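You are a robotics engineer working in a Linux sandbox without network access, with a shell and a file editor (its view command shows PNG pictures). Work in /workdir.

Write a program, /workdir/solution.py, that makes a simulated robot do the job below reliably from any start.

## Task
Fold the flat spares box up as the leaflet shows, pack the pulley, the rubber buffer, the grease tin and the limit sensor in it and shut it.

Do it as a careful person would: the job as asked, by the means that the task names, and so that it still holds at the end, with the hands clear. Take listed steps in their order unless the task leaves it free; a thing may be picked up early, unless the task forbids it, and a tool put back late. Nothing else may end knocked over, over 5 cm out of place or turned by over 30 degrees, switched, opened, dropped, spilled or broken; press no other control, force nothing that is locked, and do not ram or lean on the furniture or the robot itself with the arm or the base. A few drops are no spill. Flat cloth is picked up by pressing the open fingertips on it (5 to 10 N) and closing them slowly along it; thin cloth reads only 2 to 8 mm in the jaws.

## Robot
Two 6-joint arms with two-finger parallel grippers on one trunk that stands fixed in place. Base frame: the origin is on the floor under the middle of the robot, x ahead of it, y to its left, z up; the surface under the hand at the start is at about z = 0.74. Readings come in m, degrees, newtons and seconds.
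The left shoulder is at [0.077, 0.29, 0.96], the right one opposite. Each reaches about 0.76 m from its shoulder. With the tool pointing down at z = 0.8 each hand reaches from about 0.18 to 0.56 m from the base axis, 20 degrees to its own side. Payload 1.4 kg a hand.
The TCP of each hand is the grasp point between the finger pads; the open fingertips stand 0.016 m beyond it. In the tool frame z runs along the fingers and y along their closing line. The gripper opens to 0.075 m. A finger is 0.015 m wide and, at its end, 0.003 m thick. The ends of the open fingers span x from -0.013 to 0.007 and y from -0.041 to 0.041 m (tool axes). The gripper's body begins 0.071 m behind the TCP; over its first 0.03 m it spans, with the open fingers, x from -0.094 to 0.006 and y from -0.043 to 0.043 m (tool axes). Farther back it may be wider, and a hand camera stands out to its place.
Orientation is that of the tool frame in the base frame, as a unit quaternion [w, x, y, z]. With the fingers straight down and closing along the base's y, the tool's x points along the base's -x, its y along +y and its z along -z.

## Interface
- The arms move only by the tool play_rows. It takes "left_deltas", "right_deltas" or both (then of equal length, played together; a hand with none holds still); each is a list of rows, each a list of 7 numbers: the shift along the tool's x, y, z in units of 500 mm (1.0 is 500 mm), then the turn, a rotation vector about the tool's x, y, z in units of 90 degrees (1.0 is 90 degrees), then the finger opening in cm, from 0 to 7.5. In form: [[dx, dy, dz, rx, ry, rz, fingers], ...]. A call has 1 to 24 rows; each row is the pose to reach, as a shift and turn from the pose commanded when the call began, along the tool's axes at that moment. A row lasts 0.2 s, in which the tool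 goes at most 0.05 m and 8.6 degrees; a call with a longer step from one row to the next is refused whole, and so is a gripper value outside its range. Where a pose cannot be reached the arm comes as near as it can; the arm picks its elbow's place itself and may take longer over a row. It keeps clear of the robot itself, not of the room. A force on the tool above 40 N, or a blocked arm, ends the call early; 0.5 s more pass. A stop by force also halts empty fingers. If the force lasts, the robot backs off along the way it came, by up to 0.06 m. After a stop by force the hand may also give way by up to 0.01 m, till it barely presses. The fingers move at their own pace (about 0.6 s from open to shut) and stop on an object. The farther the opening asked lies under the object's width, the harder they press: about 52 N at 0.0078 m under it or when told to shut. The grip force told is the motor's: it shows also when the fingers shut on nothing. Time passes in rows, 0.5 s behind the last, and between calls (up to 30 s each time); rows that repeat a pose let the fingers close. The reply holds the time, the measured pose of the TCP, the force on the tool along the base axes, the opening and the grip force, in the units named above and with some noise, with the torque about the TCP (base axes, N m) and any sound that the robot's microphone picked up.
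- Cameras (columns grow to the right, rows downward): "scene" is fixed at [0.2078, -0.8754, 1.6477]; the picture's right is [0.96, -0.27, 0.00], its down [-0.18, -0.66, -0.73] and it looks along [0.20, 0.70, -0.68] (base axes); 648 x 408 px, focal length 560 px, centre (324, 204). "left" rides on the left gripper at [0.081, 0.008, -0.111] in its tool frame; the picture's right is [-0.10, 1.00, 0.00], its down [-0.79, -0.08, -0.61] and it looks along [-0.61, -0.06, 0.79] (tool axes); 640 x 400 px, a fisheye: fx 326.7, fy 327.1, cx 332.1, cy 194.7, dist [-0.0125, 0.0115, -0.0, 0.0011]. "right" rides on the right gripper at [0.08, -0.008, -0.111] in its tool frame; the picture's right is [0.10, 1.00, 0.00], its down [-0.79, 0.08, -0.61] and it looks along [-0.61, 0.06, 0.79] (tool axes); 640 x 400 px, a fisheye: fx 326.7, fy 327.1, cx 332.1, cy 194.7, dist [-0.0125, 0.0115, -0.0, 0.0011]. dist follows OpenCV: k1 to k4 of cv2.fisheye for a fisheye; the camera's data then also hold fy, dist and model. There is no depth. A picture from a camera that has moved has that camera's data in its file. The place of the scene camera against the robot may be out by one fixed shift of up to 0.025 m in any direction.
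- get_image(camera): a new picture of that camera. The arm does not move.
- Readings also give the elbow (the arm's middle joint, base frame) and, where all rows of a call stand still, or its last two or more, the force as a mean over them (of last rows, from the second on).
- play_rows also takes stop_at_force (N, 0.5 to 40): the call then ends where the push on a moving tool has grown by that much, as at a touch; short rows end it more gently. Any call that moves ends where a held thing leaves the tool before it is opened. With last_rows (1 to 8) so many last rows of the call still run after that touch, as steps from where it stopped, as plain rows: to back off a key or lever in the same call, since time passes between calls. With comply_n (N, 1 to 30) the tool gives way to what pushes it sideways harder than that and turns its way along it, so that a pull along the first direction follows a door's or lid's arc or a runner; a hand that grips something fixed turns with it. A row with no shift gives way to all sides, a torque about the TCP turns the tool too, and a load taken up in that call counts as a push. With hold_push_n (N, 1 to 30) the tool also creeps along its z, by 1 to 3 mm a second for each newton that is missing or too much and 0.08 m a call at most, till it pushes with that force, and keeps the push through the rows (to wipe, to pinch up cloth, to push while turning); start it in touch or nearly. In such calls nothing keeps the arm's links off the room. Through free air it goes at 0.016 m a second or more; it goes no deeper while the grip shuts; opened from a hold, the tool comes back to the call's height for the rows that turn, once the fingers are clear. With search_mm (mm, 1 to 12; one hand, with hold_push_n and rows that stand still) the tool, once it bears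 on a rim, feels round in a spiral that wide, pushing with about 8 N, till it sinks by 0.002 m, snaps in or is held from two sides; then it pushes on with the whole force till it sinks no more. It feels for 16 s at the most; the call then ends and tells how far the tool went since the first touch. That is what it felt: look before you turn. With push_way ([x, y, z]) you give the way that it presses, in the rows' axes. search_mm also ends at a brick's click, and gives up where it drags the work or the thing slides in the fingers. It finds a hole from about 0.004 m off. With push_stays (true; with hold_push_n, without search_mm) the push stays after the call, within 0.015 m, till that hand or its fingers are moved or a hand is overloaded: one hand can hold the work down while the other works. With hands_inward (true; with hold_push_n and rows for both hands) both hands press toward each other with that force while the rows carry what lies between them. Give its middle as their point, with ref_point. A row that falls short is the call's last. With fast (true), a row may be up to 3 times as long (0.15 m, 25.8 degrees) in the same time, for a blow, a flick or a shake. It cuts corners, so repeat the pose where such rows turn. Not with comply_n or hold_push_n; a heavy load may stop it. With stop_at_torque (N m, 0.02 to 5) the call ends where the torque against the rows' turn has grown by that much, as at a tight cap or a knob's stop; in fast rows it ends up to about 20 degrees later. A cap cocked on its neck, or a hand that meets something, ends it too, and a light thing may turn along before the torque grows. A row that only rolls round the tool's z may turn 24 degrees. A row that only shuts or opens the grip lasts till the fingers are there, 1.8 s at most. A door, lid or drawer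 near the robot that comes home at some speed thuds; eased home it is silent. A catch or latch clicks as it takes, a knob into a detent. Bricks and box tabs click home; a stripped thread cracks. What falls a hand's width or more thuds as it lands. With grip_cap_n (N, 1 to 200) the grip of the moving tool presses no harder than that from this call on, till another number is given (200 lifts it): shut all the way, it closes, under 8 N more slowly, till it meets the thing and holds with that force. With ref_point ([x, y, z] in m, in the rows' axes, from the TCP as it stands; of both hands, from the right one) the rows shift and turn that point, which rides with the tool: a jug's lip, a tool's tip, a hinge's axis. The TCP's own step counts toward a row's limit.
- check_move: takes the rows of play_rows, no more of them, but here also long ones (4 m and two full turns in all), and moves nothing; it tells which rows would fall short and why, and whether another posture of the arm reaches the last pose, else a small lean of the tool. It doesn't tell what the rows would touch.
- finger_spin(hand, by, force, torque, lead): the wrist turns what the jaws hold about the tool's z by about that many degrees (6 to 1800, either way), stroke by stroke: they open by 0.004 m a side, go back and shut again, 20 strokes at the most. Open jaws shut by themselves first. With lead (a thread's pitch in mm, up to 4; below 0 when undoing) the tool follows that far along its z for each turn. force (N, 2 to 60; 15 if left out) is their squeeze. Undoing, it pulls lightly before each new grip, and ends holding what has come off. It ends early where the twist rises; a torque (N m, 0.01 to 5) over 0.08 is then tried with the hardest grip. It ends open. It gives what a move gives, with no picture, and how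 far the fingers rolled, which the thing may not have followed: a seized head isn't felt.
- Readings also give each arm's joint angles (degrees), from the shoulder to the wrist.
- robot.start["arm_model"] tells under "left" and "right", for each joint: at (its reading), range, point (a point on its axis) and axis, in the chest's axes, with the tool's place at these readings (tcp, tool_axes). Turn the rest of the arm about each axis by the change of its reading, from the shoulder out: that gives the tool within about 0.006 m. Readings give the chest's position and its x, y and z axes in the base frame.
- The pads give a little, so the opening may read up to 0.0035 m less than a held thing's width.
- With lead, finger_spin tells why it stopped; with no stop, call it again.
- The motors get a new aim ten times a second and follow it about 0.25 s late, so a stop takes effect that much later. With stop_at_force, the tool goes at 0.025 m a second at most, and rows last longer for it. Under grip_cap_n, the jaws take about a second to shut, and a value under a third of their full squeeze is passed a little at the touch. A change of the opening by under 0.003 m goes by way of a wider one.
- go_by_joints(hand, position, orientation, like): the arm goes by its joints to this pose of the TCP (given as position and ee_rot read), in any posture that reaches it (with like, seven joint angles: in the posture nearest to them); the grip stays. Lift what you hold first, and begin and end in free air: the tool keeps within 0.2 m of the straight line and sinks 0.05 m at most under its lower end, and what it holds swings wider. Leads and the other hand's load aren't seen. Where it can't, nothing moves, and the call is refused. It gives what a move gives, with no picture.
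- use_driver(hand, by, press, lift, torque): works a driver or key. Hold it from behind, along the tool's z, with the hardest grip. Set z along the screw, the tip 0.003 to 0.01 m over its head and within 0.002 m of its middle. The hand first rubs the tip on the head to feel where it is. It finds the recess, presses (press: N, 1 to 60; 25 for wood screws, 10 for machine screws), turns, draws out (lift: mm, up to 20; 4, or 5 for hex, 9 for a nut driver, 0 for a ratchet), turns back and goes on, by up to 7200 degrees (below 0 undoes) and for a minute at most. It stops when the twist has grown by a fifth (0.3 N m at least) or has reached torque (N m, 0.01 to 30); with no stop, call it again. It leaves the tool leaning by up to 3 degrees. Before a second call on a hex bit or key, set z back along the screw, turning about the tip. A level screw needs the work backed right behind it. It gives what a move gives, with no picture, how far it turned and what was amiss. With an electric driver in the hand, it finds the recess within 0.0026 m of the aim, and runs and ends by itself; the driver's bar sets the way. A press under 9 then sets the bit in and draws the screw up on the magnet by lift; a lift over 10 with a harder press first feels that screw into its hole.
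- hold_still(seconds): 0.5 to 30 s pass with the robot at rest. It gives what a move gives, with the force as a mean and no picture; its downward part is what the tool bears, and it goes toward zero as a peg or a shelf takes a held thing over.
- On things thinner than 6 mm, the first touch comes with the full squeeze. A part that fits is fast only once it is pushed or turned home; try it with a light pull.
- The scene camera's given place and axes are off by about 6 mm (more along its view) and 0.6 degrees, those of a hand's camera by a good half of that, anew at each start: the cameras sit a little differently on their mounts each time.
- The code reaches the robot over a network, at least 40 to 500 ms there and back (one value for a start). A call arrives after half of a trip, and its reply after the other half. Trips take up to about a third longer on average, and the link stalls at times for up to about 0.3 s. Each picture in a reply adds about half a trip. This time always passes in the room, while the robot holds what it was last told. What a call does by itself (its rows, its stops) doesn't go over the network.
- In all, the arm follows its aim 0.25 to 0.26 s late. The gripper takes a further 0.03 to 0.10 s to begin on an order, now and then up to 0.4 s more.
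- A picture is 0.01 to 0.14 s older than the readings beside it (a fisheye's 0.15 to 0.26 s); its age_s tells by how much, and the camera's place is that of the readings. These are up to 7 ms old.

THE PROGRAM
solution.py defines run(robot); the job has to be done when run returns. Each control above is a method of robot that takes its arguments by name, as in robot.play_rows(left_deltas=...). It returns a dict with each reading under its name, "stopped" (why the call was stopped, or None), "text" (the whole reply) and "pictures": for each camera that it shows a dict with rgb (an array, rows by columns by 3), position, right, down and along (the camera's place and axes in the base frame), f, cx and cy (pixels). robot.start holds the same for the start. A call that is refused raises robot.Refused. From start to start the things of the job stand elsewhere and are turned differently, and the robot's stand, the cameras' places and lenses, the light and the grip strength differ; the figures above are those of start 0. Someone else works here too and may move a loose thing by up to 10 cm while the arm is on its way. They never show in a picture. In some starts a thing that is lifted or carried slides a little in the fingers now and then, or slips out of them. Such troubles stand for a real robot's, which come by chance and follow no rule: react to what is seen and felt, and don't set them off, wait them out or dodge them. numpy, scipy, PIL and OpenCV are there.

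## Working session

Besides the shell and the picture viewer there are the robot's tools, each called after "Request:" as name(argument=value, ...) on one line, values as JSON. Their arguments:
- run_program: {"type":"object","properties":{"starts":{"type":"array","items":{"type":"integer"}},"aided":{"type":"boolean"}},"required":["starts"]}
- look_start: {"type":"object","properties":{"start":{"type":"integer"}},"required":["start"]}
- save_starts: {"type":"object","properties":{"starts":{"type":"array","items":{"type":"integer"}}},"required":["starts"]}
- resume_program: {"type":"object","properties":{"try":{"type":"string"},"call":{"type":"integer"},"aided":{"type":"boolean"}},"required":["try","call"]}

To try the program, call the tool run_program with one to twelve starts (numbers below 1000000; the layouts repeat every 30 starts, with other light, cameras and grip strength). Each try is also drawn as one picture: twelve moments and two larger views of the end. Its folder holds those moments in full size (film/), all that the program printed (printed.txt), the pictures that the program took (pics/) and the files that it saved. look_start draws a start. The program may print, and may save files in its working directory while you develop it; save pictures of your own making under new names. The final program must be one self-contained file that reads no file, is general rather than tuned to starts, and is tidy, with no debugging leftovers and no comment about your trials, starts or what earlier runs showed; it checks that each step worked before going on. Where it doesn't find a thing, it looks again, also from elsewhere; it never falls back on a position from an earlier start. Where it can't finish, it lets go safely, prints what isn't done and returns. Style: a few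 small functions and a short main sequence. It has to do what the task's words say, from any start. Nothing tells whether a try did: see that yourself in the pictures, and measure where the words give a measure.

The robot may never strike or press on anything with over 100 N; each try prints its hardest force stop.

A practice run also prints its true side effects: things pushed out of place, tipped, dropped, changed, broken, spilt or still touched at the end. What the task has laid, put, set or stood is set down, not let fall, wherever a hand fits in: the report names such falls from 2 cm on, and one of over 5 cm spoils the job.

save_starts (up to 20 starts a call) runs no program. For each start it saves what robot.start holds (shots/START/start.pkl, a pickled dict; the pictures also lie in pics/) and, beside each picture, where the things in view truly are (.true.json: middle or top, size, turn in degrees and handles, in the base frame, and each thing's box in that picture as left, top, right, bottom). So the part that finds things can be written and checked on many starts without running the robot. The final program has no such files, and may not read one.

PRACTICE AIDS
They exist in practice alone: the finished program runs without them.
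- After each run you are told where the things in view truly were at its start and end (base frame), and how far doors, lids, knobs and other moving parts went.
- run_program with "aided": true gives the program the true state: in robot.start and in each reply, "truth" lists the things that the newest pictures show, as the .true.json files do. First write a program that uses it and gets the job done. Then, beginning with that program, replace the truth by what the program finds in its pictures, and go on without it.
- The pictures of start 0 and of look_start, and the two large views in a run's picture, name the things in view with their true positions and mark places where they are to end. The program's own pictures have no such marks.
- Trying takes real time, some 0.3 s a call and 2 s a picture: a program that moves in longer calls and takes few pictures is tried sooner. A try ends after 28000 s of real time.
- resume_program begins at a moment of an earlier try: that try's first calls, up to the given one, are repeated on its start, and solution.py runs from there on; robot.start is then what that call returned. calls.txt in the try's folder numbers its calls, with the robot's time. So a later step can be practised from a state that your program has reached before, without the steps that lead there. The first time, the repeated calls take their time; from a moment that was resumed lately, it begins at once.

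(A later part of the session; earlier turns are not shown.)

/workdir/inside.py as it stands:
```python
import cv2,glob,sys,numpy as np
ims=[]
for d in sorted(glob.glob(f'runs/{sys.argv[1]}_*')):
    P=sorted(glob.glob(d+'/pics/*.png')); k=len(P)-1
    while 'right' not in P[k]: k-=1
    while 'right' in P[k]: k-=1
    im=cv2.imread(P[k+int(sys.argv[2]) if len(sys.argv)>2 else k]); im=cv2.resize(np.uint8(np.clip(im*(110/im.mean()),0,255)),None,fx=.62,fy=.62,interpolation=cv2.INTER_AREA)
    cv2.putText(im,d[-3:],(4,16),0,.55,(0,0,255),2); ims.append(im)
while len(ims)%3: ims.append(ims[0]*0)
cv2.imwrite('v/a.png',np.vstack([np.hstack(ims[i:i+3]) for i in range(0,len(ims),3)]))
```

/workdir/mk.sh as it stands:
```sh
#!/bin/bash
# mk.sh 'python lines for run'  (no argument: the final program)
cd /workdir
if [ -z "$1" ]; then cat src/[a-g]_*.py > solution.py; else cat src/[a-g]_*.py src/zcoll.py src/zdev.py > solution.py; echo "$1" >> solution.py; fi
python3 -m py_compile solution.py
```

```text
truly, parts that move: flat spares box left back ear turns from 90 (shut) to 0 (open) degrees: 0 at the start, -20.8 to 172 on the way, 89.7 at the end; flat spares box back wall turns from 90 (shut) to 0 (open) degrees: -0 at the start, -2.1 to 90.6 on the way, 87.7 at the end; flat spares box left lid wing turns from 90 (shut) to 0 (open) degrees: 0 at the start, 0 to 172 on the way, 91.9 at the end; flat spares box left side turns from 90 (shut) to 0 (open) degrees: -0 at the start, -0 to 144.3 on the way, 88.9 at the end; flat spares box lid turns from 90 (shut) to 0 (open) degrees: -0 at the start, -0.6 to 93 on the way, 93 at the end; flat spares box right front ear turns from 90 (shut) to 0 (open) degrees: -0 at the start, -20.9 to 134.7 on the way, 89.6 at the end; flat spares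 box right back ear turns from 90 (shut) to 0 (open) degrees: 0 at the start, -20.9 to 172 on the way, 89.6 at the end; flat spares box right side turns from 90 (shut) to 0 (open) degrees: -0 at the start, -0 to 144.5 on the way, 89.3 at the end

start 135: the program ran to its end; ended at 578 s after 321 calls; force stops 0; side effects: none; picture: runs/102_start135/film.png
truly, at the start (base frame, m): flat spares box middle [0.312, 0.139, 0.741], turned -143.0 degrees; pulley middle [0.542, 0.191, 0.749], turned -101.0 degrees; flat spares box inside top [0.313, 0.138, 0.743], turned -143.0 degrees; rubber buffer middle [0.464, 0.259, 0.749], turned -128.0 degrees; grease tin middle [0.563, 0.017, 0.749], turned -48.0 degrees; limit sensor middle [0.567, 0.109, 0.748], turned 25.0 degrees; flat spares box right back ear middle [0.297, 0.002, 0.741], turned to 0.0 degrees (shut 90.0, open 0.0); flat spares box right lid wing middle [0.365, -0.07, 0.741], turned to 0.0 degrees (shut 90.0, open 0.0); flat spares box left front ear middle [0.325, 0.278, 0.741], turned to -0.0 degrees (shut 90.0, open 0.0); flat spares box right side middle [0.236, 0.081, 0.741], turned to -0.0 degrees (shut 90.0, open 0.0); flat spares box front wall middle [0.251, 0.219, 0.741], turned to -0.0 degrees (shut 90.0, open 0.0); flat spares box back wall middle [0.373, 0.06, 0.741], turned to -0.0 degrees (shut 90.0, open 0.0); flat spares box wall top middle [0.234, 0.24, 0.741], turned to -0.0 degrees (shut 90.0, open 0.0); flat spares box inner wall middle [0.218, 0.261, 0.741], turned to 0.0 degrees (shut 90.0, open 0.0); flat spares box lid middle [0.43, -0.016, 0.741], turned to 0.0 degrees (shut 90.0, open 0.0); flat spares box left side middle [0.387, 0.197, 0.741],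 turned to -0.0 degrees (shut 90.0, open 0.0)
truly, at the end (base frame, m): flat spares box middle [0.348, 0.018, 0.741], turned -178.0 degrees; flat spares box inside top [0.348, 0.016, 0.743], turned -178.0 degrees; flat spares box wall top middle [0.345, 0.091, 0.789], turned to 83.4 degrees (shut 90.0, open 0.0); flat spares box front wall middle [0.345, 0.094, 0.765], turned to 89.4 degrees (shut 90.0, open 0.0); flat spares box right front ear middle [0.303, 0.089, 0.765], turned to 89.6 degrees (shut 90.0, open 0.0); flat spares box inner wall middle [0.345, 0.087, 0.766], turned to 95.6 degrees (shut 90.0, open 0.0); white guide roller middle [0.375, 0.39, 0.746], turned -90.0 degrees; flat spares box back wall middle [0.351, -0.06, 0.765], turned to 88.0 degrees (shut 90.0, open 0.0); flat spares box right back ear middle [0.305, -0.057, 0.765], turned to 90.4 degrees (shut 90.0, open 0.0); orange bridge bar middle [0.3, 0.43, 0.744], turned 0.0 degrees; white guide roller middle [0.45, 0.39, 0.746], turned -90.0 degrees; flat spares box lid middle [0.348, 0.011, 0.787], turned to 93.1 degrees (shut 90.0, open 0.0); brass spacer middle [0.375, 0.465, 0.746], turned -90.0 degrees; flat spares box right lid wing middle [0.282, 0.011, 0.769], turned to 91.4 degrees (shut 90.0, open 0.0); flat spares box right side middle [0.276, 0.015, 0.765], turned to 89.3 degrees (shut 90.0, open 0.0); flat spares box left side middle [0.42, 0.02, 0.765], turned to 89.3 degrees (shut 90.0, open 0.0)
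truly, parts that move: flat spares box right back ear turns from 90 (shut) to 0 (open) degrees: 0 at the start, -11.5 to 172 on the way, 90.4 at the end; flat spares box right lid wing turns from 90 (shut) to 0 (open) degrees: 0 at the start, 0 to 172 on the way, 91.4 at the end; flat spares box left front ear turns from 90 (shut) to 0 (open) degrees: -0 at the start, -3.5 to 136.9 on the way, 89.6 at the end; flat spares box right side turns from 90 (shut) to 0 (open) degrees: -0 at the start, -0 to 140.2 on the way, 89.3 at the end; flat spares box front wall turns from 90 (shut) to 0 (open) degrees: -0 at the start, -0.2 to 100.4 on the way, 89.4 at the end; flat spares box back wall turns from 90 (shut) to 0 (open) degrees: -0 at the start, -1.6 to 90.6 on the way, 88 at the end; flat spares box wall top turns from 90 (shut) to 0 (open) degrees: -0 at the start, -0.1 to 88.8 on the way, 83.4 at the end; flat spares box inner wall turns from 90 (shut) to 0 (open) degrees: 0 at the start, 0 to 120.8 on the way, 95.6 at the end

start 136: the program ran to its end; ended at 653 s after 340 calls; force stops 0; side effects: none; picture: runs/102_start136/film.png
truly, at the start (base frame, m): flat spares box middle [0.284, 0.043, 0.741], turned -178.0 degrees; pulley middle [0.522, 0.184, 0.749], turned 48.0 degrees; flat spares box inside top [0.284, 0.041, 0.743], turned -178.0 degrees; rubber buffer middle [0.505, 0.118, 0.749], turned -133.0 degrees; grease tin middle [0.495, 0.049, 0.749], turned 56.0 degrees; limit sensor middle [0.496, -0.026, 0.748], turned 2.0 degrees; flat spares box inner wall middle [0.28, 0.197, 0.741], turned to 0.0 degrees (shut 90.0, open 0.0); flat spares box wall top middle [0.281, 0.17, 0.741], turned to -0.0 degrees (shut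 90.0, open 0.0); flat spares box left front ear middle [0.377, 0.148, 0.741], turned to -0.0 degrees (shut 90.0, open 0.0); flat spares box front wall middle [0.282, 0.143, 0.741], turned to -0.0 degrees (shut 90.0, open 0.0); flat spares box back wall middle [0.287, -0.057, 0.741], turned to -0.0 degrees (shut 90.0, open 0.0); white guide roller middle [0.325, 0.34, 0.746], turned -90.0 degrees; flat spares box right back ear middle [0.192, -0.059, 0.741], turned to 0.0 degrees (shut 90.0, open 0.0); flat spares box lid middle [0.29, -0.152, 0.741], turned to 0.0 degrees (shut 90.0, open 0.0); white guide roller middle [0.4, 0.34, 0.746], turned -90.0 degrees; flat spares box right lid wing middle [0.205, -0.158, 0.741], turned to 0.0 degrees (shut 90.0, open 0.0)
truly, at the end (base frame, m): flat spares box middle [0.337, 0.025, 0.741], turned -178.0 degrees; flat spares box inside top [0.337, 0.023, 0.743], turned -178.0 degrees; flat spares box wall top middle [0.334, 0.099, 0.789], turned to 81.4 degrees (shut 90.0, open 0.0); white guide roller middle [0.325, 0.34, 0.746], turned -90.0 degrees; flat spares box front wall middle [0.334, 0.102, 0.765], turned to 89.5 degrees (shut 90.0, open 0.0); flat spares box inner wall middle [0.334, 0.095, 0.766], turned to 97.6 degrees (shut 90.0, open 0.0); flat spares box right front ear middle [0.292, 0.097, 0.765], turned to 89.6 degrees (shut 90.0, open 0.0); white guide roller middle [0.4, 0.34, 0.746], turned -90.0 degrees; orange bridge bar middle [0.25, 0.38, 0.744], turned 0.0 degrees; flat spares box back wall middle [0.34, -0.052, 0.765], turned to 87.6 degrees (shut 90.0, open 0.0); brass spacer middle [0.325, 0.415, 0.746], turned -90.0 degrees; steel thumb nut middle [0.47, 0.35, 0.747], turned 90.0 degrees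; brass spacer middle [0.4, 0.415, 0.746], turned -90.0 degrees; flat spares box lid middle [0.337, 0.018, 0.786], turned to 94.7 degrees (shut 90.0, open 0.0); flat spares box right side middle [0.265, 0.023, 0.765], turned to 89.7 degrees (shut 90.0, open 0.0); flat spares box right lid wing middle [0.27, 0.018, 0.768], turned to 90.9 degrees (shut 90.0, open 0.0)
truly, parts that move: flat spares box inner wall turns from 90 (shut) to 0 (open) degrees: 0 at the start, -0.1 to 122.8 on the way, 97.6 at the end; flat spares box wall top turns from 90 (shut) to 0 (open) degrees: -0 at the start, -0.6 to 88 on the way, 81.4 at the end; flat spares box left front ear turns from 90 (shut) to 0 (open) degrees: -0 at the start, -12 to 137.5 on the way, 89.6 at the end; flat spares box front wall turns from 90 (shut) to 0 (open) degrees: -0 at the start, -0.4 to 94.5 on the way, 89.5 at the end; flat spares box back wall turns from 90 (shut) to 0 (open) degrees: -0 at the start, -1.5 to 90.6 on the way, 87.6 at the end; flat spares box right back ear turns from 90 (shut) to 0 (open) degrees: 0 at the start, -15.4 to 172 on the way, 91 at the end; flat spares box lid turns from 90 (shut) to 0 (open) degrees: 0 at the start, -0.4 to 94.7 on the way, 94.7 at the end; flat spares box right lid wing turns from 90 (shut) to 0 (open) degrees: 0 at the start, 0 to 172 on the way, 90.9 at the end

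start 137: the program ran to its end; ended at 610 s after 366 calls; force stops 0; side effects: none; picture: runs/102_start137/film.png
truly, at the start (base frame, m): flat spares box middle [0.336, 0.01, 0.741], turned 165.0 degrees; pulley middle [0.525, 0.163, 0.749], turned 140.0 degrees; flat spares box inside top [0.336, 0.008, 0.743], turned 165.0 degrees; rubber buffer middle [0.537, 0.037, 0.749], turned 161.0 degrees; grease tin middle [0.576, -0.073, 0.749], turned -169.0 degrees; limit sensor middle [0.563, -0.137, 0.748], turned 100.0 degrees; flat spares box inner wall middle [0.377, 0.158, 0.741], turned to 0.0 degrees (shut 90.0, open 0.0); flat spares box wall top middle [0.37, 0.133, 0.741], turned to -0.0 degrees (shut 90.0, open 0.0); flat spares box front wall middle [0.363, 0.107, 0.741], turned to -0.0 degrees (shut 90.0, open 0.0); flat spares box right front ear middle [0.272, 0.134, 0.741], turned to -0.0 degrees (shut 90.0, open 0.0); flat spares box left front ear middle [0.455, 0.083, 0.741], turned to -0.0 degrees (shut 90.0, open 0.0); white guide roller middle [0.375, 0.29, 0.746], turned -90.0 degrees; white guide roller middle [0.45, 0.29, 0.746], turned -90.0 degrees; flat spares box right side middle [0.245, 0.035, 0.741], turned to -0.0 degrees (shut 90.0, open 0.0); orange bridge bar middle [0.3, 0.33, 0.744], turned 0.0 degrees; flat spares box left side middle [0.428, -0.015, 0.741], turned to -0.0 degrees (shut 90.0, open 0.0)
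truly, at the end (base frame, m): flat spares box middle [0.337, 0.015, 0.741], turned -178.0 degrees; flat spares box inside top [0.337, 0.013, 0.743], turned -178.0 degrees; white guide roller middle [0.375, 0.29, 0.746], turned -90.0 degrees; orange bridge bar middle [0.3, 0.33, 0.744], turned 0.0 degrees; flat spares box wall top middle [0.334, 0.088, 0.789], turned to 82.6 degrees (shut 90.0, open 0.0); flat spares box front wall middle [0.334, 0.091, 0.765], turned to 89.4 degrees (shut 90.0, open 0.0); brass spacer middle [0.375, 0.365, 0.746], turned -90.0 degrees; flat spares box inner wall middle [0.334, 0.084, 0.766], turned to 96.5 degrees (shut 90.0, open 0.0); white guide roller middle [0.45, 0.29, 0.746], turned -90.0 degrees; flat spares box back wall middle [0.34, -0.063, 0.765], turned to 87.4 degrees (shut 90.0, open 0.0); brass spacer middle [0.45, 0.365, 0.746], turned -90.0 degrees; flat spares box lid middle [0.337, 0.007, 0.787], turned to 93.7 degrees (shut 90.0, open 0.0); steel thumb nut middle [0.52, 0.3, 0.747], turned 90.0 degrees; flat spares box right side middle [0.265, 0.012, 0.765], turned to 89.4 degrees (shut 90.0, open 0.0); flat spares box right lid wing middle [0.27, 0.008, 0.769], turned to 90.3 degrees (shut 90.0, open 0.0); steel thumb nut middle [0.52, 0.36, 0.747], turned 90.0 degrees
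truly, parts that move: flat spares box inner wall turns from 90 (shut) to 0 (open) degrees: 0 at the start, 0 to 122.7 on the way, 96.5 at the end; flat spares box wall top turns from 90 (shut) to 0 (open) degrees: -0 at the start, -0.8 to 88.8 on the way, 82.6 at the end; flat spares box front wall turns from 90 (shut) to 0 (open) degrees: -0 at the start, -0.4 to 90.9 on the way, 89.4 at the end; flat spares box right front ear turns from 90 (shut) to 0 (open) degrees: -0 at the start, -23.4 to 134 on the way, 89.6 at the end; flat spares box left front ear turns from 90 (shut) to 0 (open) degrees: -0 at the start, -15.5 to 146.9 on the way, 89.6 at the end; flat spares box right side turns from 90 (shut) to 0 (open) degrees: -0 at the start, -0 to 145.4 on the way, 89.4 at the end; flat spares box left side turns from 90 (shut) to 0 (open) degrees: -0 at the start, -0 to 142.2 on the way, 89.4 at the end; flat spares box right lid wing turns from 90 (shut) to 0 (open) degrees: 0 at the start, 0 to 172 on the way, 90.3 at the end

start 138: the program ran to its end; ended at 672 s after 323 calls; force stops 0; side effects: none; picture: runs/102_start138/film.png
truly, at the start (base frame, m): flat spares box middle [0.36, 0.019, 0.741], turned -175.0 degrees; pulley middle [0.601, 0.005, 0.749], turned 83.0 degrees; flat spares box inside top [0.36, 0.018, 0.743], turned -175.0 degrees; rubber buffer middle [0.531, 0.125, 0.749], turned -149.0 degrees; grease tin middle [0.634, 0.217, 0.749], turned -13.0 degrees; limit sensor middle [0.568, -0.074, 0.748], turned 68.0 degrees; flat spares box right back ear middle [0.274, -0.088, 0.741], turned to 0.0 degrees (shut 90.0, open 0.0); flat spares box right lid wing middle [0.292, -0.185, 0.741], turned to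 0.0 degrees (shut 90.0, open 0.0); flat spares box back wall middle [0.369, -0.081, 0.741], turned to -0.0 degrees (shut 90.0, open 0.0); flat spares box lid middle [0.377, -0.175, 0.741], turned to 0.0 degrees (shut 90.0, open 0.0); flat spares box right side middle [0.265, 0.011, 0.741], turned to -0.0 degrees (shut 90.0, open 0.0); flat spares box left lid wing middle [0.462, -0.171, 0.741], turned to 0.0 degrees (shut 90.0, open 0.0); flat spares box lid flap middle [0.384, -0.265, 0.741], turned to 0.0 degrees (shut 90.0, open 0.0); flat spares box left back ear middle [0.463, -0.072, 0.741], turned to 0.0 degrees (shut 90.0, open 0.0); flat spares box right front ear middle [0.257, 0.113, 0.741], turned to -0.0 degrees (shut 90.0, open 0.0); flat spares box inner wall middle [0.347, 0.173, 0.741], turned to 0.0 degrees (shut 90.0, open 0.0)
truly, at the end (base frame, m): flat spares box middle [0.329, 0.01, 0.741], turned -179.0 degrees; flat spares box inside top [0.329, 0.008, 0.743], turned -179.0 degrees; flat spares box wall top middle [0.327, 0.084, 0.789], turned to 82.7 degrees (shut 90.0, open 0.0); flat spares box front wall middle [0.327, 0.087, 0.765], turned to 89.4 degrees (shut 90.0, open 0.0); flat spares box inner wall middle [0.327, 0.08, 0.766], turned to 96.3 degrees (shut 90.0, open 0.0); flat spares box lid flap middle [0.327, 0.075, 0.767], turned to 86.1 degrees (shut 90.0, open 0.0); orange bridge bar middle [0.35, 0.38, 0.744], turned 0.0 degrees; flat spares box back wall middle [0.331, -0.068, 0.765], turned to 87.4 degrees (shut 90.0, open 0.0); white guide roller middle [0.425, 0.34, 0.746], turned -90.0 degrees; flat spares box lid middle [0.329, 0.003, 0.787], turned to 93.6 degrees (shut 90.0, open 0.0); brass spacer middle [0.425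, 0.415, 0.746], turned -90.0 degrees; white guide roller middle [0.5, 0.34, 0.746], turned -90.0 degrees; flat spares box right lid wing middle [0.263, 0.004, 0.769], turned to 92.6 degrees (shut 90.0, open 0.0); flat spares box right side middle [0.257, 0.008, 0.765], turned to 89.4 degrees (shut 90.0, open 0.0); flat spares box left side middle [0.4, 0.012, 0.765], turned to 89.4 degrees (shut 90.0, open 0.0); brass spacer middle [0.5, 0.415, 0.746], turned -90.0 degrees
truly, parts that move: flat spares box right back ear turns from 90 (shut) to 0 (open) degrees: 0 at the start, -20.8 to 172 on the way, 89.6 at the end; flat spares box right lid wing turns from 90 (shut) to 0 (open) degrees: 0 at the start, 0 to 172 on the way, 92.6 at the end; flat spares box back wall turns from 90 (shut) to 0 (open) degrees: -0 at the start, -1.5 to 90.6 on the way, 87.4 at the end; flat spares box lid turns from 90 (shut) to 0 (open) degrees: 0 at the start, -0.4 to 93.6 on the way, 93.6 at the end; flat spares box right side turns from 90 (shut) to 0 (open) degrees: -0 at the start, -0 to 144.4 on the way, 89.4 at the end; flat spares box left lid wing turns from 90 (shut) to 0 (open) degrees: 0 at the start, 0 to 172 on the way, 93.2 at the end; flat spares box lid flap turns from 90 (shut) to 0 (open) degrees: 0 at the start, 0 to 128.6 on the way, 86.1 at the end; flat spares box left back ear turns from 90 (shut) to 0 (open) degrees: 0 at the start, -8.3 to 172 on the way, 89.5 at the end

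start 139: the program ran to its end; ended at 733 s after 394 calls; force stops 0; side effects: none; picture: runs/102_start139/film.png
truly, at the start (base frame, m): flat spares box middle [0.412, 0.008, 0.741], turned 147.0 degrees; pulley middle [0.624, -0.038, 0.749], turned -108.0 degrees; flat spares box inside top [0.412, 0.006, 0.743], turned 147.0 degrees; rubber buffer middle [0.634, 0.118, 0.749], turned 70.0 degrees; grease tin middle [0.672, -0.112, 0.749], turned 23.0 degrees; limit sensor middle [0.538, -0.208, 0.748], turned 42.0 degrees; flat spares box right front ear middle [0.388, 0.145, 0.741], turned to -0.0 degrees (shut 90.0, open 0.0); flat spares box right side middle [0.332, 0.059, 0.741], turned to -0.0 degrees (shut 90.0, open 0.0); flat spares box front wall middle [0.467, 0.092, 0.741], turned to -0.0 degrees (shut 90.0, open 0.0); flat spares box right back ear middle [0.279, -0.025, 0.741], turned to 0.0 degrees (shut 90.0, open 0.0); flat spares box wall top middle [0.481, 0.115, 0.741], turned to -0.0 degrees (shut 90.0, open 0.0); flat spares box inner wall middle [0.496, 0.137, 0.741], turned to -0.0 degrees (shut 90.0, open 0.0); orange bridge bar middle [0.4, 0.33, 0.744], turned 0.0 degrees; white guide roller middle [0.475, 0.29, 0.746], turned -90.0 degrees; flat spares box back wall middle [0.358, -0.077, 0.741], turned to -0.0 degrees (shut 90.0, open 0.0); flat spares box left front ear middle [0.548, 0.042, 0.741], turned to -0.0 degrees (shut 90.0, open 0.0)
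truly, at the end (base frame, m): flat spares box middle [0.371, -0.001, 0.741], turned 179.0 degrees; flat spares box inside top [0.371, -0.002, 0.743], turned 179.0 degrees; flat spares box wall top middle [0.372, 0.073, 0.789], turned to 88.7 degrees (shut 90.0, open 0.0); orange bridge bar middle [0.4, 0.33, 0.744], turned 0.0 degrees; flat spares box front wall middle [0.373, 0.076, 0.765], turned to 89.4 degrees (shut 90.0, open 0.0); flat spares box inner wall middle [0.372, 0.069, 0.765], turned to 90.5 degrees (shut 90.0, open 0.0); white guide roller middle [0.475, 0.29, 0.746], turned -90.0 degrees; flat spares box lid flap middle [0.372, 0.065, 0.768], turned to 86.6 degrees (shut 90.0, open 0.0); flat spares box right back ear middle [0.323, -0.073, 0.765], turned to 89.7 degrees (shut 90.0, open 0.0); flat spares box back wall middle [0.369, -0.078, 0.765], turned to 87.6 degrees (shut 90.0, open 0.0); brass spacer middle [0.475, 0.365, 0.746], turned -90.0 degrees; flat spares box lid middle [0.37, -0.008, 0.788], turned to 93.1 degrees (shut 90.0, open 0.0); white guide roller middle [0.55, 0.29, 0.746], turned -90.0 degrees; flat spares box right lid wing middle [0.304, -0.003, 0.77], turned to 91.1 degrees (shut 90.0, open 0.0); flat spares box right side middle [0.299, 0.001, 0.765], turned to 89.3 degrees (shut 90.0, open 0.0); flat spares box left side middle [0.442, -0.003, 0.765], turned to 89.3 degrees (shut 90.0, open 0.0)
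truly, parts that move: flat spares box right front ear turns from 90 (shut) to 0 (open) degrees: -0 at the start, -14.1 to 135.4 on the way, 89.6 at the end; flat spares box right side turns from 90 (shut) to 0 (open) degrees: -0 at the start, -0 to 141.7 on the way, 89.3 at the end; flat spares box front wall turns from 90 (shut) to 0 (open) degrees: -0 at the start, -0.2 to 94.3 on the way, 89.4 at the end; flat spares box right back ear turns from 90 (shut) to 0 (open) degrees: 0 at the start, -14.1 to 172 on the way, 89.7 at the end; flat spares box wall top turns from 90 (shut) to 0 (open) degrees: -0 at the start, -0.3 to 97.8 on the way, 88.7 at the end; flat spares box inner wall turns from 90 (shut) to 0 (open) degrees: -0 at the start, -0.3 to 102.6 on the way, 90.5 at the end; flat spares box back wall turns from 90 (shut) to 0 (open) degrees: -0 at the start, -1.8 to 90.6 on the way, 87.6 at the end; flat spares box left front ear turns from 90 (shut) to 0 (open) degrees: -0 at the start, -8.3 to 141 on the way, 89.6 at the end

start 140: the program ran to its end; ended at 562 s after 316 calls; force stops 0; side effects: none; picture: runs/102_start140/film.png
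truly, at the start (base frame, m): flat spares box middle [0.406, 0.11, 0.741], turned 164.0 degrees; pulley middle [0.555, 0.285, 0.749], turned 129.0 degrees; flat spares box inside top [0.405, 0.108, 0.743], turned 164.0 degrees; rubber buffer middle [0.641, -0.052, 0.749], turned -178.0 degrees; grease tin middle [0.572, -0.051, 0.749], turned 152.0 degrees; limit sensor middle [0.587, 0.051, 0.748], turned 65.0 degrees; flat spares box right front ear middle [0.342, 0.234, 0.741], turned to -0.0 degrees (shut 90.0, open 0.0); flat spares box right side middle [0.314, 0.135, 0.741], turned to -0.0 degrees (shut 90.0, open 0.0); flat spares box front wall middle [0.433, 0.206, 0.741], turned to -0.0 degrees (shut 90.0, open 0.0); flat spares box wall top middle [0.44, 0.232, 0.741], turned to -0.0 degrees (shut 90.0, open 0.0); flat spares box inner wall middle [0.448, 0.258, 0.741], turned to 0.0 degrees (shut 90.0, open 0.0); orange t-shirt middle [0.51, -0.608, 0.766], its own corners (two of the hem, then the upper outer ends) [[0.455, -0.631, 0.746], [0.481, -0.584, 0.742], [0.519, -0.641, 0.741], [0.509, -0.462, 0.747]], the middle of its top edge [0.55, -0.57, 0.742], 20% lying open; white guide roller middle [0.425, 0.39, 0.746], turned -90.0 degrees; orange bridge bar middle [0.35, 0.43, 0.744], turned 0.0 degrees; flat spares box right back ear middle [0.287, 0.039, 0.741], turned to 0.0 degrees (shut 90.0, open 0.0); flat spares box left front ear middle [0.525, 0.183, 0.741], turned to -0.0 degrees (shut 90.0, open 0.0)
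truly, at the end (base frame, m): flat spares box middle [0.341, 0.011, 0.741], turned -179.0 degrees; flat spares box inside top [0.341, 0.009, 0.743], turned -179.0 degrees; flat spares box wall top middle [0.34, 0.084, 0.789], turned to 81.8 degrees (shut 90.0, open 0.0); flat spares box front wall middle [0.34, 0.087, 0.765], turned to 89.4 degrees (shut 90.0, open 0.0); flat spares box right front ear middle [0.297, 0.084, 0.765], turned to 89.6 degrees (shut 90.0, open 0.0); flat spares box inner wall middle [0.34, 0.08, 0.766], turned to 97.2 degrees (shut 90.0, open 0.0); flat spares box lid flap middle [0.34, 0.076, 0.768], turned to 86.5 degrees (shut 90.0, open 0.0); flat spares box back wall middle [0.341, -0.067, 0.765], turned to 87.4 degrees (shut 90.0, open 0.0); flat spares box right back ear middle [0.296, -0.063, 0.765], turned to 89.5 degrees (shut 90.0, open 0.0); white guide roller middle [0.425, 0.39, 0.746], turned -90.0 degrees; orange bridge bar middle [0.35, 0.43, 0.744], turned 0.0 degrees; flat spares box lid middle [0.341, 0.004, 0.788], turned to 93.1 degrees (shut 90.0, open 0.0); flat spares box right lid wing middle [0.274, 0.006, 0.77], turned to 91.5 degrees (shut 90.0, open 0.0); flat spares box right side middle [0.269, 0.01, 0.765], turned to 89.3 degrees (shut 90.0, open 0.0); flat spares box left side middle [0.412, 0.011, 0.765], turned to 89.3 degrees (shut 90.0, open 0.0); white guide roller middle [0.5, 0.39, 0.746], turned -90.0 degrees
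truly, parts that move: flat spares box right front ear turns from 90 (shut) to 0 (open) degrees: -0 at the start, -20 to 136.1 on the way, 89.6 at the end; flat spares box right side turns from 90 (shut) to 0 (open) degrees: -0 at the start, -0 to 144 on the way, 89.3 at the end; flat spares box front wall turns from 90 (shut) to 0 (open) degrees: -0 at the start, -0.3 to 94.7 on the way, 89.4 at the end; flat spares box wall top turns from 90 (shut) to 0 (open) degrees: -0 at the start, -0.4 to 88.4 on the way, 81.8 at the end; flat spares box inner wall turns from 90 (shut) to 0 (open) degrees: 0 at the start, -0.2 to 118.6 on the way, 97.2 at the end; flat spares box right back ear turns from 90 (shut) to 0 (open) degrees: 0 at the start, -20 to 172 on the way, 89.5 at the end; flat spares box left front ear turns from 90 (shut) to 0 (open) degrees: -0 at the start, -15.4 to 138.1 on the way, 89.6 at the end; flat spares box lid flap turns from 90 (shut) to 0 (open) degrees: 0 at the start, 0 to 123.6 on the way, 86.5 at the end

start 141: the program ran to its end; ended at 625 s after 359 calls; force stops 0; side effects: none; picture: runs/102_start141/film.png
truly, at the start (base frame, m): flat spares box middle [0.361, 0.042, 0.741], turned -178.0 degrees; pulley middle [0.494, 0.211, 0.749], turned -113.0 degrees; flat spares box inside top [0.361, 0.04, 0.743], turned -178.0 degrees; rubber buffer middle [0.556, 0.2, 0.749], turned -163.0 degrees; grease tin middle [0.523, 0.128, 0.749], turned -125.0 degrees; limit sensor middle [0.587, -0.021, 0.748], turned 30.0 degrees; flat spares box right back ear middle [0.27, -0.061, 0.741], turned to 0.0 degrees (shut 90.0, open 0.0); flat spares box inner wall middle [0.356, 0.195, 0.741], turned to 0.0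 degrees (shut 90.0, open 0.0); flat spares box wall top middle [0.357, 0.169, 0.741], turned to -0.0 degrees (shut 90.0, open 0.0); flat spares box right side middle [0.266, 0.039, 0.741], turned to -0.0 degrees (shut 90.0, open 0.0); flat spares box back wall middle [0.364, -0.058, 0.741], turned to -0.0 degrees (shut 90.0, open 0.0); flat spares box front wall middle [0.358, 0.142, 0.741], turned to -0.0 degrees (shut 90.0, open 0.0); flat spares box right front ear middle [0.263, 0.141, 0.741], turned to -0.0 degrees (shut 90.0, open 0.0); flat spares box right lid wing middle [0.283, -0.159, 0.741], turned to 0.0 degrees (shut 90.0, open 0.0); flat spares box lid middle [0.367, -0.153, 0.741], turned to 0.0 degrees (shut 90.0, open 0.0); white guide roller middle [0.425, 0.34, 0.746], turned -90.0 degrees
truly, at the end (base frame, m): flat spares box middle [0.349, 0.005, 0.741], turned -179.0 degrees; flat spares box inside top [0.349, 0.003, 0.743], turned -179.0 degrees; flat spares box wall top middle [0.348, 0.079, 0.789], turned to 85.0 degrees (shut 90.0, open 0.0); white guide roller middle [0.425, 0.34, 0.746], turned -90.0 degrees; orange bridge bar middle [0.35, 0.38, 0.744], turned 0.0 degrees; flat spares box front wall middle [0.348, 0.082, 0.765], turned to 89.4 degrees (shut 90.0, open 0.0); flat spares box back wall middle [0.351, -0.073, 0.765], turned to 87.6 degrees (shut 90.0, open 0.0); flat spares box inner wall middle [0.348, 0.075, 0.766], turned to 94.1 degrees (shut 90.0, open 0.0); flat spares box right back ear middle [0.306, -0.069, 0.765], turned to 89.7 degrees (shut 90.0, open 0.0); brass spacer middle [0.425, 0.415, 0.746], turned -90.0 degrees; white guide roller middle [0.5, 0.34, 0.746], turned -90.0 degrees; flat spares box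 lid middle [0.35, -0.002, 0.786], turned to 94.1 degrees (shut 90.0, open 0.0); flat spares box right lid wing middle [0.283, -0.001, 0.768], turned to 90.6 degrees (shut 90.0, open 0.0); flat spares box right side middle [0.278, 0.003, 0.765], turned to 89.5 degrees (shut 90.0, open 0.0); flat spares box left side middle [0.421, 0.007, 0.765], turned to 89.5 degrees (shut 90.0, open 0.0); brass spacer middle [0.5, 0.415, 0.746], turned -90.0 degrees
truly, parts that move: flat spares box right back ear turns from 90 (shut) to 0 (open) degrees: 0 at the start, -18.3 to 172 on the way, 89.7 at the end; flat spares box inner wall turns from 90 (shut) to 0 (open) degrees: 0 at the start, 0 to 115.9 on the way, 94.1 at the end; flat spares box wall top turns from 90 (shut) to 0 (open) degrees: -0 at the start, -0.5 to 90.8 on the way, 85 at the end; flat spares box right side turns from 90 (shut) to 0 (open) degrees: -0 at the start, -0 to 143.3 on the way, 89.5 at the end; flat spares box back wall turns from 90 (shut) to 0 (open) degrees: -0 at the start, -2.2 to 90.6 on the way, 87.6 at the end; flat spares box front wall turns from 90 (shut) to 0 (open) degrees: -0 at the start, -0.4 to 93.5 on the way, 89.4 at the end; flat spares box right front ear turns from 90 (shut) to 0 (open) degrees: -0 at the start, -18.3 to 134.3 on the way, 89.6 at the end; flat spares box right lid wing turns from 90 (shut) to 0 (open) degrees: 0 at the start, 0 to 172 on the way, 90.6 at the end

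start 142: the program ran to its end; ended at 657 s after 355 calls; force stops 0; side effects: none; picture: runs/102_start142/film.png
truly, at the start (base frame, m): flat spares box middle [0.344, 0.098, 0.741], turned 153.0 degrees; pulley middle [0.419, 0.361, 0.749], turned -113.0 degrees; flat spares box inside top [0.343, 0.097, 0.743], turned 153.0 degrees; rubber buffer middle [0.569, 0.288, 0.749], turned 68.0 degrees; grease tin middle [0.569, -0.044, 0.749], turned 173.0 degrees; limit sensor middle [0.589, 0.061, 0.748], turned -163.0 degrees; flat spares box right front ear middle [0.307, 0.233, 0.741], turned to -0.0 degrees (shut 90.0, open 0.0); flat spares box wall top middle [0.402, 0.211, 0.741], turned to -0.0 degrees (shut 90.0, open 0.0); flat spares box front wall middle [0.39, 0.187, 0.741], turned to -0.0 degrees (shut 90.0, open 0.0); flat spares box inner wall middle [0.415, 0.235, 0.741], turned to 0.0 degrees (shut 90.0, open 0.0); flat spares box right side middle [0.259, 0.142, 0.741], turned to -0.0 degrees (shut 90.0, open 0.0); white guide roller middle [0.375, 0.44, 0.746], turned -90.0 degrees; orange t-shirt middle [0.46, -0.558, 0.766], its own corners (two of the hem, then the upper outer ends) [[0.405, -0.581, 0.746], [0.431, -0.534, 0.742], [0.469, -0.591, 0.741], [0.459, -0.412, 0.747]], the middle of its top edge [0.5, -0.52, 0.742], 20% lying open; orange bridge bar middle [0.3, 0.48, 0.744], turned 0.0 degrees; flat spares box left front ear middle [0.475, 0.145, 0.741], turned to -0.0 degrees (shut 90.0, open 0.0); flat spares box right back ear middle [0.214, 0.054, 0.741], turned to 0.0 degrees (shut 90.0, open 0.0)
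truly, at the end (base frame, m): flat spares box middle [0.326, 0.003, 0.741], turned 179.0 degrees; flat spares box inside top [0.326, 0.001, 0.743], turned 179.0 degrees; flat spares box wall top middle [0.327, 0.076, 0.789], turned to 81.7 degrees (shut 90.0, open 0.0); flat spares box front wall middle [0.327, 0.079, 0.765], turned to 89.4 degrees (shut 90.0, open 0.0); flat spares box right front ear middle [0.284, 0.077, 0.765], turned to 89.6 degrees (shut 90.0, open 0.0); flat spares box back wall middle [0.325, -0.075, 0.765], turned to 87.4 degrees (shut 90.0, open 0.0); flat spares box inner wall middle [0.327, 0.072, 0.766], turned to 97.3 degrees (shut 90.0, open 0.0); flat spares box lid flap middle [0.327, 0.068, 0.767], turned to 86.2 degrees (shut 90.0, open 0.0); flat spares box right back ear middle [0.28, -0.07, 0.765], turned to 89.9 degrees (shut 90.0, open 0.0); flat spares box lid middle [0.326, -0.004, 0.787], turned to 93.5 degrees (shut 90.0, open 0.0); white guide roller middle [0.375, 0.44, 0.746], turned -90.0 degrees; flat spares box right lid wing middle [0.26, -0.001, 0.769], turned to 91.6 degrees (shut 90.0, open 0.0); flat spares box right side middle [0.254, 0.003, 0.765], turned to 89.4 degrees (shut 90.0, open 0.0); orange bridge bar middle [0.3, 0.48, 0.744], turned 0.0 degrees; flat spares box left side middle [0.398, 0.002, 0.765], turned to 89.4 degrees (shut 90.0, open 0.0); white guide roller middle [0.45, 0.44, 0.746], turned -90.0 degrees
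truly, parts that move: flat spares box right front ear turns from 90 (shut) to 0 (open) degrees: -0 at the start, -20.6 to 135.1 on the way, 89.6 at the end; flat spares box wall top turns from 90 (shut) to 0 (open) degrees: -0 at the start, -1.4 to 88.2 on the way, 81.7 at the end; flat spares box front wall turns from 90 (shut) to 0 (open) degrees: -0 at the start, -0.3 to 91.4 on the way, 89.4 at the end; flat spares box inner wall turns from 90 (shut) to 0 (open) degrees: 0 at the start, 0 to 124.8 on the way, 97.3 at the end; flat spares box right side turns from 90 (shut) to 0 (open) degrees: -0 at the start, -0 to 144.4 on the way, 89.4 at the end; flat spares box left front ear turns from 90 (shut) to 0 (open) degrees: -0 at the start, -15.7 to 140.8 on the way, 89.6 at the end; flat spares box right back ear turns from 90 (shut) to 0 (open) degrees: 0 at the start, -20.6 to 172 on the way, 89.9 at the end; flat spares box lid flap turns from 90 (shut) to 0 (open) degrees: 0 at the start, 0 to 120.4 on the way, 86.2 at the end

start 143: the program ran to its end; ended at 603 s after 363 calls; force stops 0; side effects: none; picture: runs/102_start143/film.png
truly, at the start (base frame, m): flat spares box middle [0.425, -0.077, 0.741], turned 165.0 degrees; pulley middle [0.617, -0.205, 0.749], turned 142.0 degrees; flat spares box inside top [0.425, -0.079, 0.743], turned 165.0 degrees; rubber buffer middle [0.58, 0.087, 0.749], turned 28.0 degrees; grease tin middle [0.623, -0.07, 0.749], turned -172.0 degrees; limit sensor middle [0.65, -0.149, 0.748], turned 9.0 degrees; flat spares box right front ear middle [0.36, 0.046, 0.741], turned to -0.0 degrees (shut 90.0, open 0.0); flat spares box right side middle [0.333, -0.053, 0.741], turned to -0.0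 degrees (shut 90.0, open 0.0); flat spares box front wall middle [0.451, 0.02, 0.741], turned to -0.0 degrees (shut 90.0, open 0.0); flat spares box right back ear middle [0.307, -0.149, 0.741], turned to 0.0 degrees (shut 90.0, open 0.0); flat spares box wall top middle [0.458, 0.046, 0.741], turned to -0.0 degrees (shut 90.0, open 0.0); flat spares box right lid wing middle [0.292, -0.247, 0.741], turned to 0.0 degrees (shut 90.0, open 0.0); flat spares box inner wall middle [0.465, 0.071, 0.741], turned to 0.0 degrees (shut 90.0, open 0.0); flat spares box back wall middle [0.399, -0.174, 0.741], turned to -0.0 degrees (shut 90.0, open 0.0); flat spares box lid middle [0.375, -0.266, 0.741], turned to 0.0 degrees (shut 90.0, open 0.0); orange bridge bar middle [0.35, 0.28, 0.744], turned 0.0 degrees
truly, at the end (base frame, m): flat spares box middle [0.346, 0.015, 0.741], turned -178.0 degrees; flat spares box inside top [0.346, 0.013, 0.743], turned -178.0 degrees; orange bridge bar middle [0.35, 0.28, 0.744], turned 0.0 degrees; flat spares box wall top middle [0.344, 0.089, 0.789], turned to 85.3 degrees (shut 90.0, open 0.0); white guide roller middle [0.425, 0.24, 0.746], turned -90.0 degrees; brass spacer middle [0.425, 0.315, 0.746], turned -90.0 degrees; flat spares box front wall middle [0.344, 0.092, 0.765], turned to 89.4 degrees (shut 90.0, open 0.0); flat spares box inner wall middle [0.344, 0.085, 0.766], turned to 93.8 degrees (shut 90.0, open 0.0); flat spares box back wall middle [0.348, -0.063, 0.765], turned to 87.5 degrees (shut 90.0, open 0.0); flat spares box right back ear middle [0.303, -0.06, 0.765], turned to 89.7 degrees (shut 90.0, open 0.0); white guide roller middle [0.5, 0.24, 0.746], turned -90.0 degrees; brass spacer middle [0.5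, 0.315, 0.746], turned -90.0 degrees; flat spares box lid middle [0.346, 0.008, 0.787], turned to 93.8 degrees (shut 90.0, open 0.0); flat spares box right side middle [0.274, 0.013, 0.765], turned to 89.4 degrees (shut 90.0, open 0.0); flat spares box right lid wing middle [0.28, 0.009, 0.769], turned to 91.1 degrees (shut 90.0, open 0.0); flat spares box left side middle [0.418, 0.017, 0.765], turned to 89.4 degrees (shut 90.0, open 0.0)
truly, parts that move: flat spares box right front ear turns from 90 (shut) to 0 (open) degrees: -0 at the start, -21.9 to 136.7 on the way, 89.6 at the end; flat spares box right side turns from 90 (shut) to 0 (open) degrees: -0 at the start, -0 to 144.7 on the way, 89.4 at the end; flat spares box front wall turns from 90 (shut) to 0 (open) degrees: -0 at the start, -0.5 to 94.9 on the way, 89.4 at the end; flat spares box right back ear turns from 90 (shut) to 0 (open) degrees: 0 at the start, -21.9 to 172 on the way, 89.7 at the end; flat spares box wall top turns from 90 (shut) to 0 (open) degrees: -0 at the start, -0.6 to 89 on the way, 85.3 at the end; flat spares box right lid wing turns from 90 (shut) to 0 (open) degrees: 0 at the start, 0 to 172 on the way, 91.1 at the end; flat spares box inner wall turns from 90 (shut) to 0 (open) degrees: 0 at the start, -0.2 to 110.7 on the way, 93.8 at the end; flat spares box back wall turns from 90 (shut) to 0 (open) degrees: -0 at the start, -0.3 to 90.6 on the way, 87.5 at the end
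```

```bash
cd /workdir; python3 - <<'E'
import cv2,glob,numpy as np
P=sorted(glob.glob('runs/102_start133/pics/*.png')); print(len(P),[p.split('/')[-1][:-4] for p in P[55:100]])
S=P[-12:]
ims=[cv2.resize(cv2.imread(p),None,fx=.66,fy=.66,interpolation=cv2.INTER_AREA) for p in S]
for im,p in zip(ims,S): cv2.putText(im,p.split('/')[-1][:-4],(4,16),0,.5,(0,0,255),2)
cv2.imwrite('v/a.png',np.vstack([np.hstack(ims[i:i+3]) for i in range(0,12,3)]))
E
```

```text
168 ['292_right', '295_left', '298_right', '303_right', '308_right', '311_right', '313_left', '314_right', '317_left', '318_right', '320_left', '321_right', '323_left', '324_right', '326_left', '327_right', '329_left', '330_right', '336_left', '337_right', '339_left', '340_right', '343_left', '344_right', '347_right', '349_left', '350_right', '352_left', '353_right', '355_left', '356_right', '358_left', '359_right', '361_left', '362_right', '365_left', '366_right', '372_left', '373_right', '375_left', '376_right', '378_left', '379_right', '382_right', '385_left']
```

View /workdir/v/a.png

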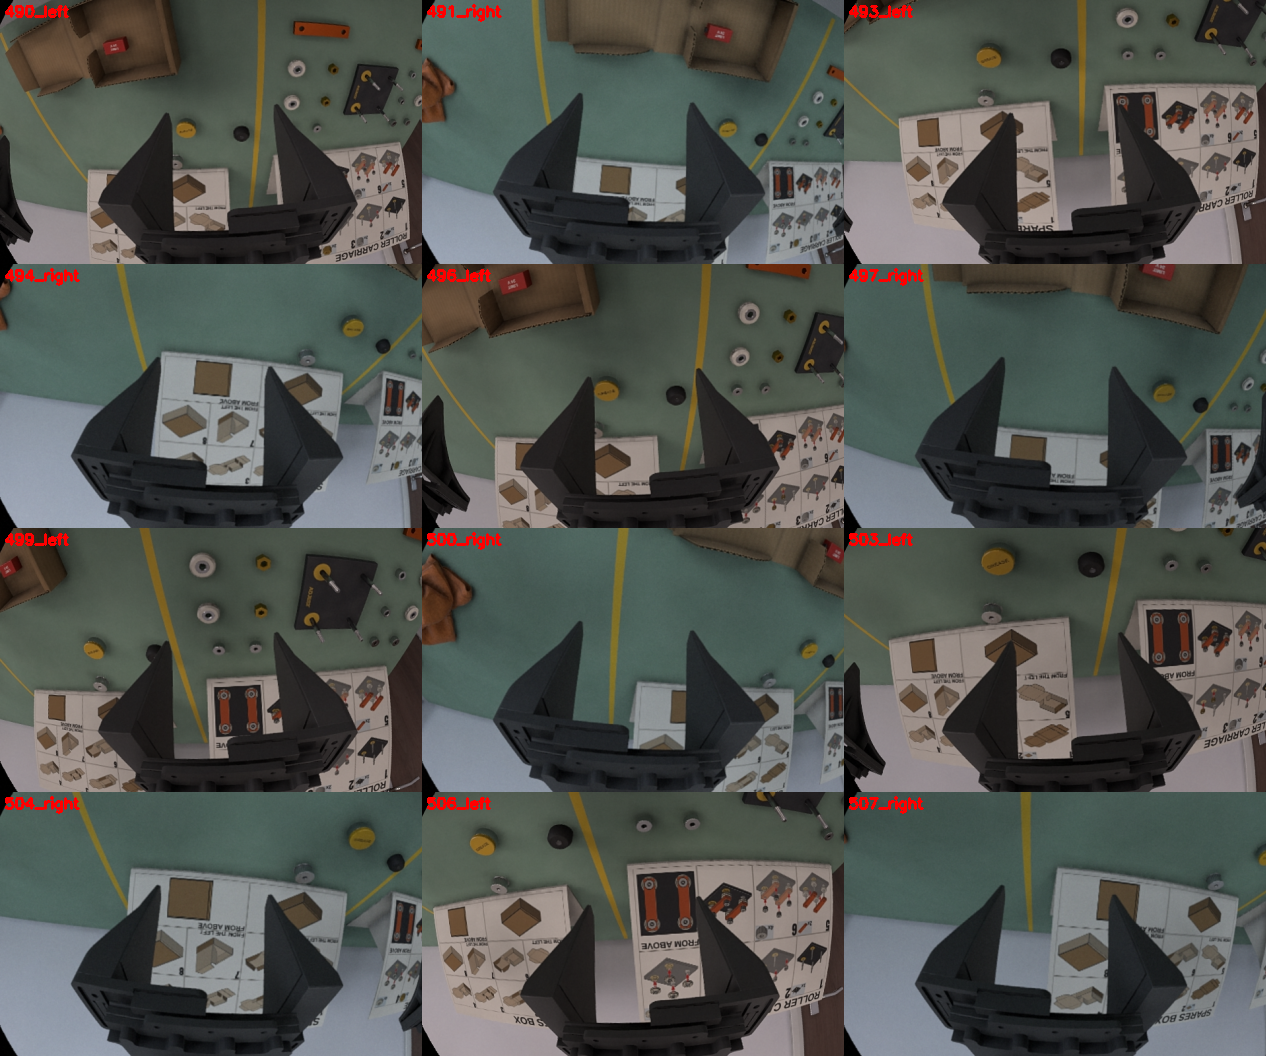

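```bash
cd /workdir; ./mk.sh 'def run(robot): D.tries=2; dev(robot)'; python3 inside.py 102; python3 - <<'E'
import cv2,numpy as np
d='runs/102_start133/pics/'
a=[cv2.imread(d+n+'.png') for n in ('503_left','504_right','493_left')]
c=[a[0][95:175,180:270],a[1][85:165,415:505],a[2][110:190,170:260]]
cv2.imwrite('v/b.png',np.hstack([cv2.resize(np.uint8(np.clip(x*1.5,0,255)),None,fx=4,fy=4,interpolation=cv2.INTER_CUBIC) for x in c]))
E
```

```text
(no output)
```

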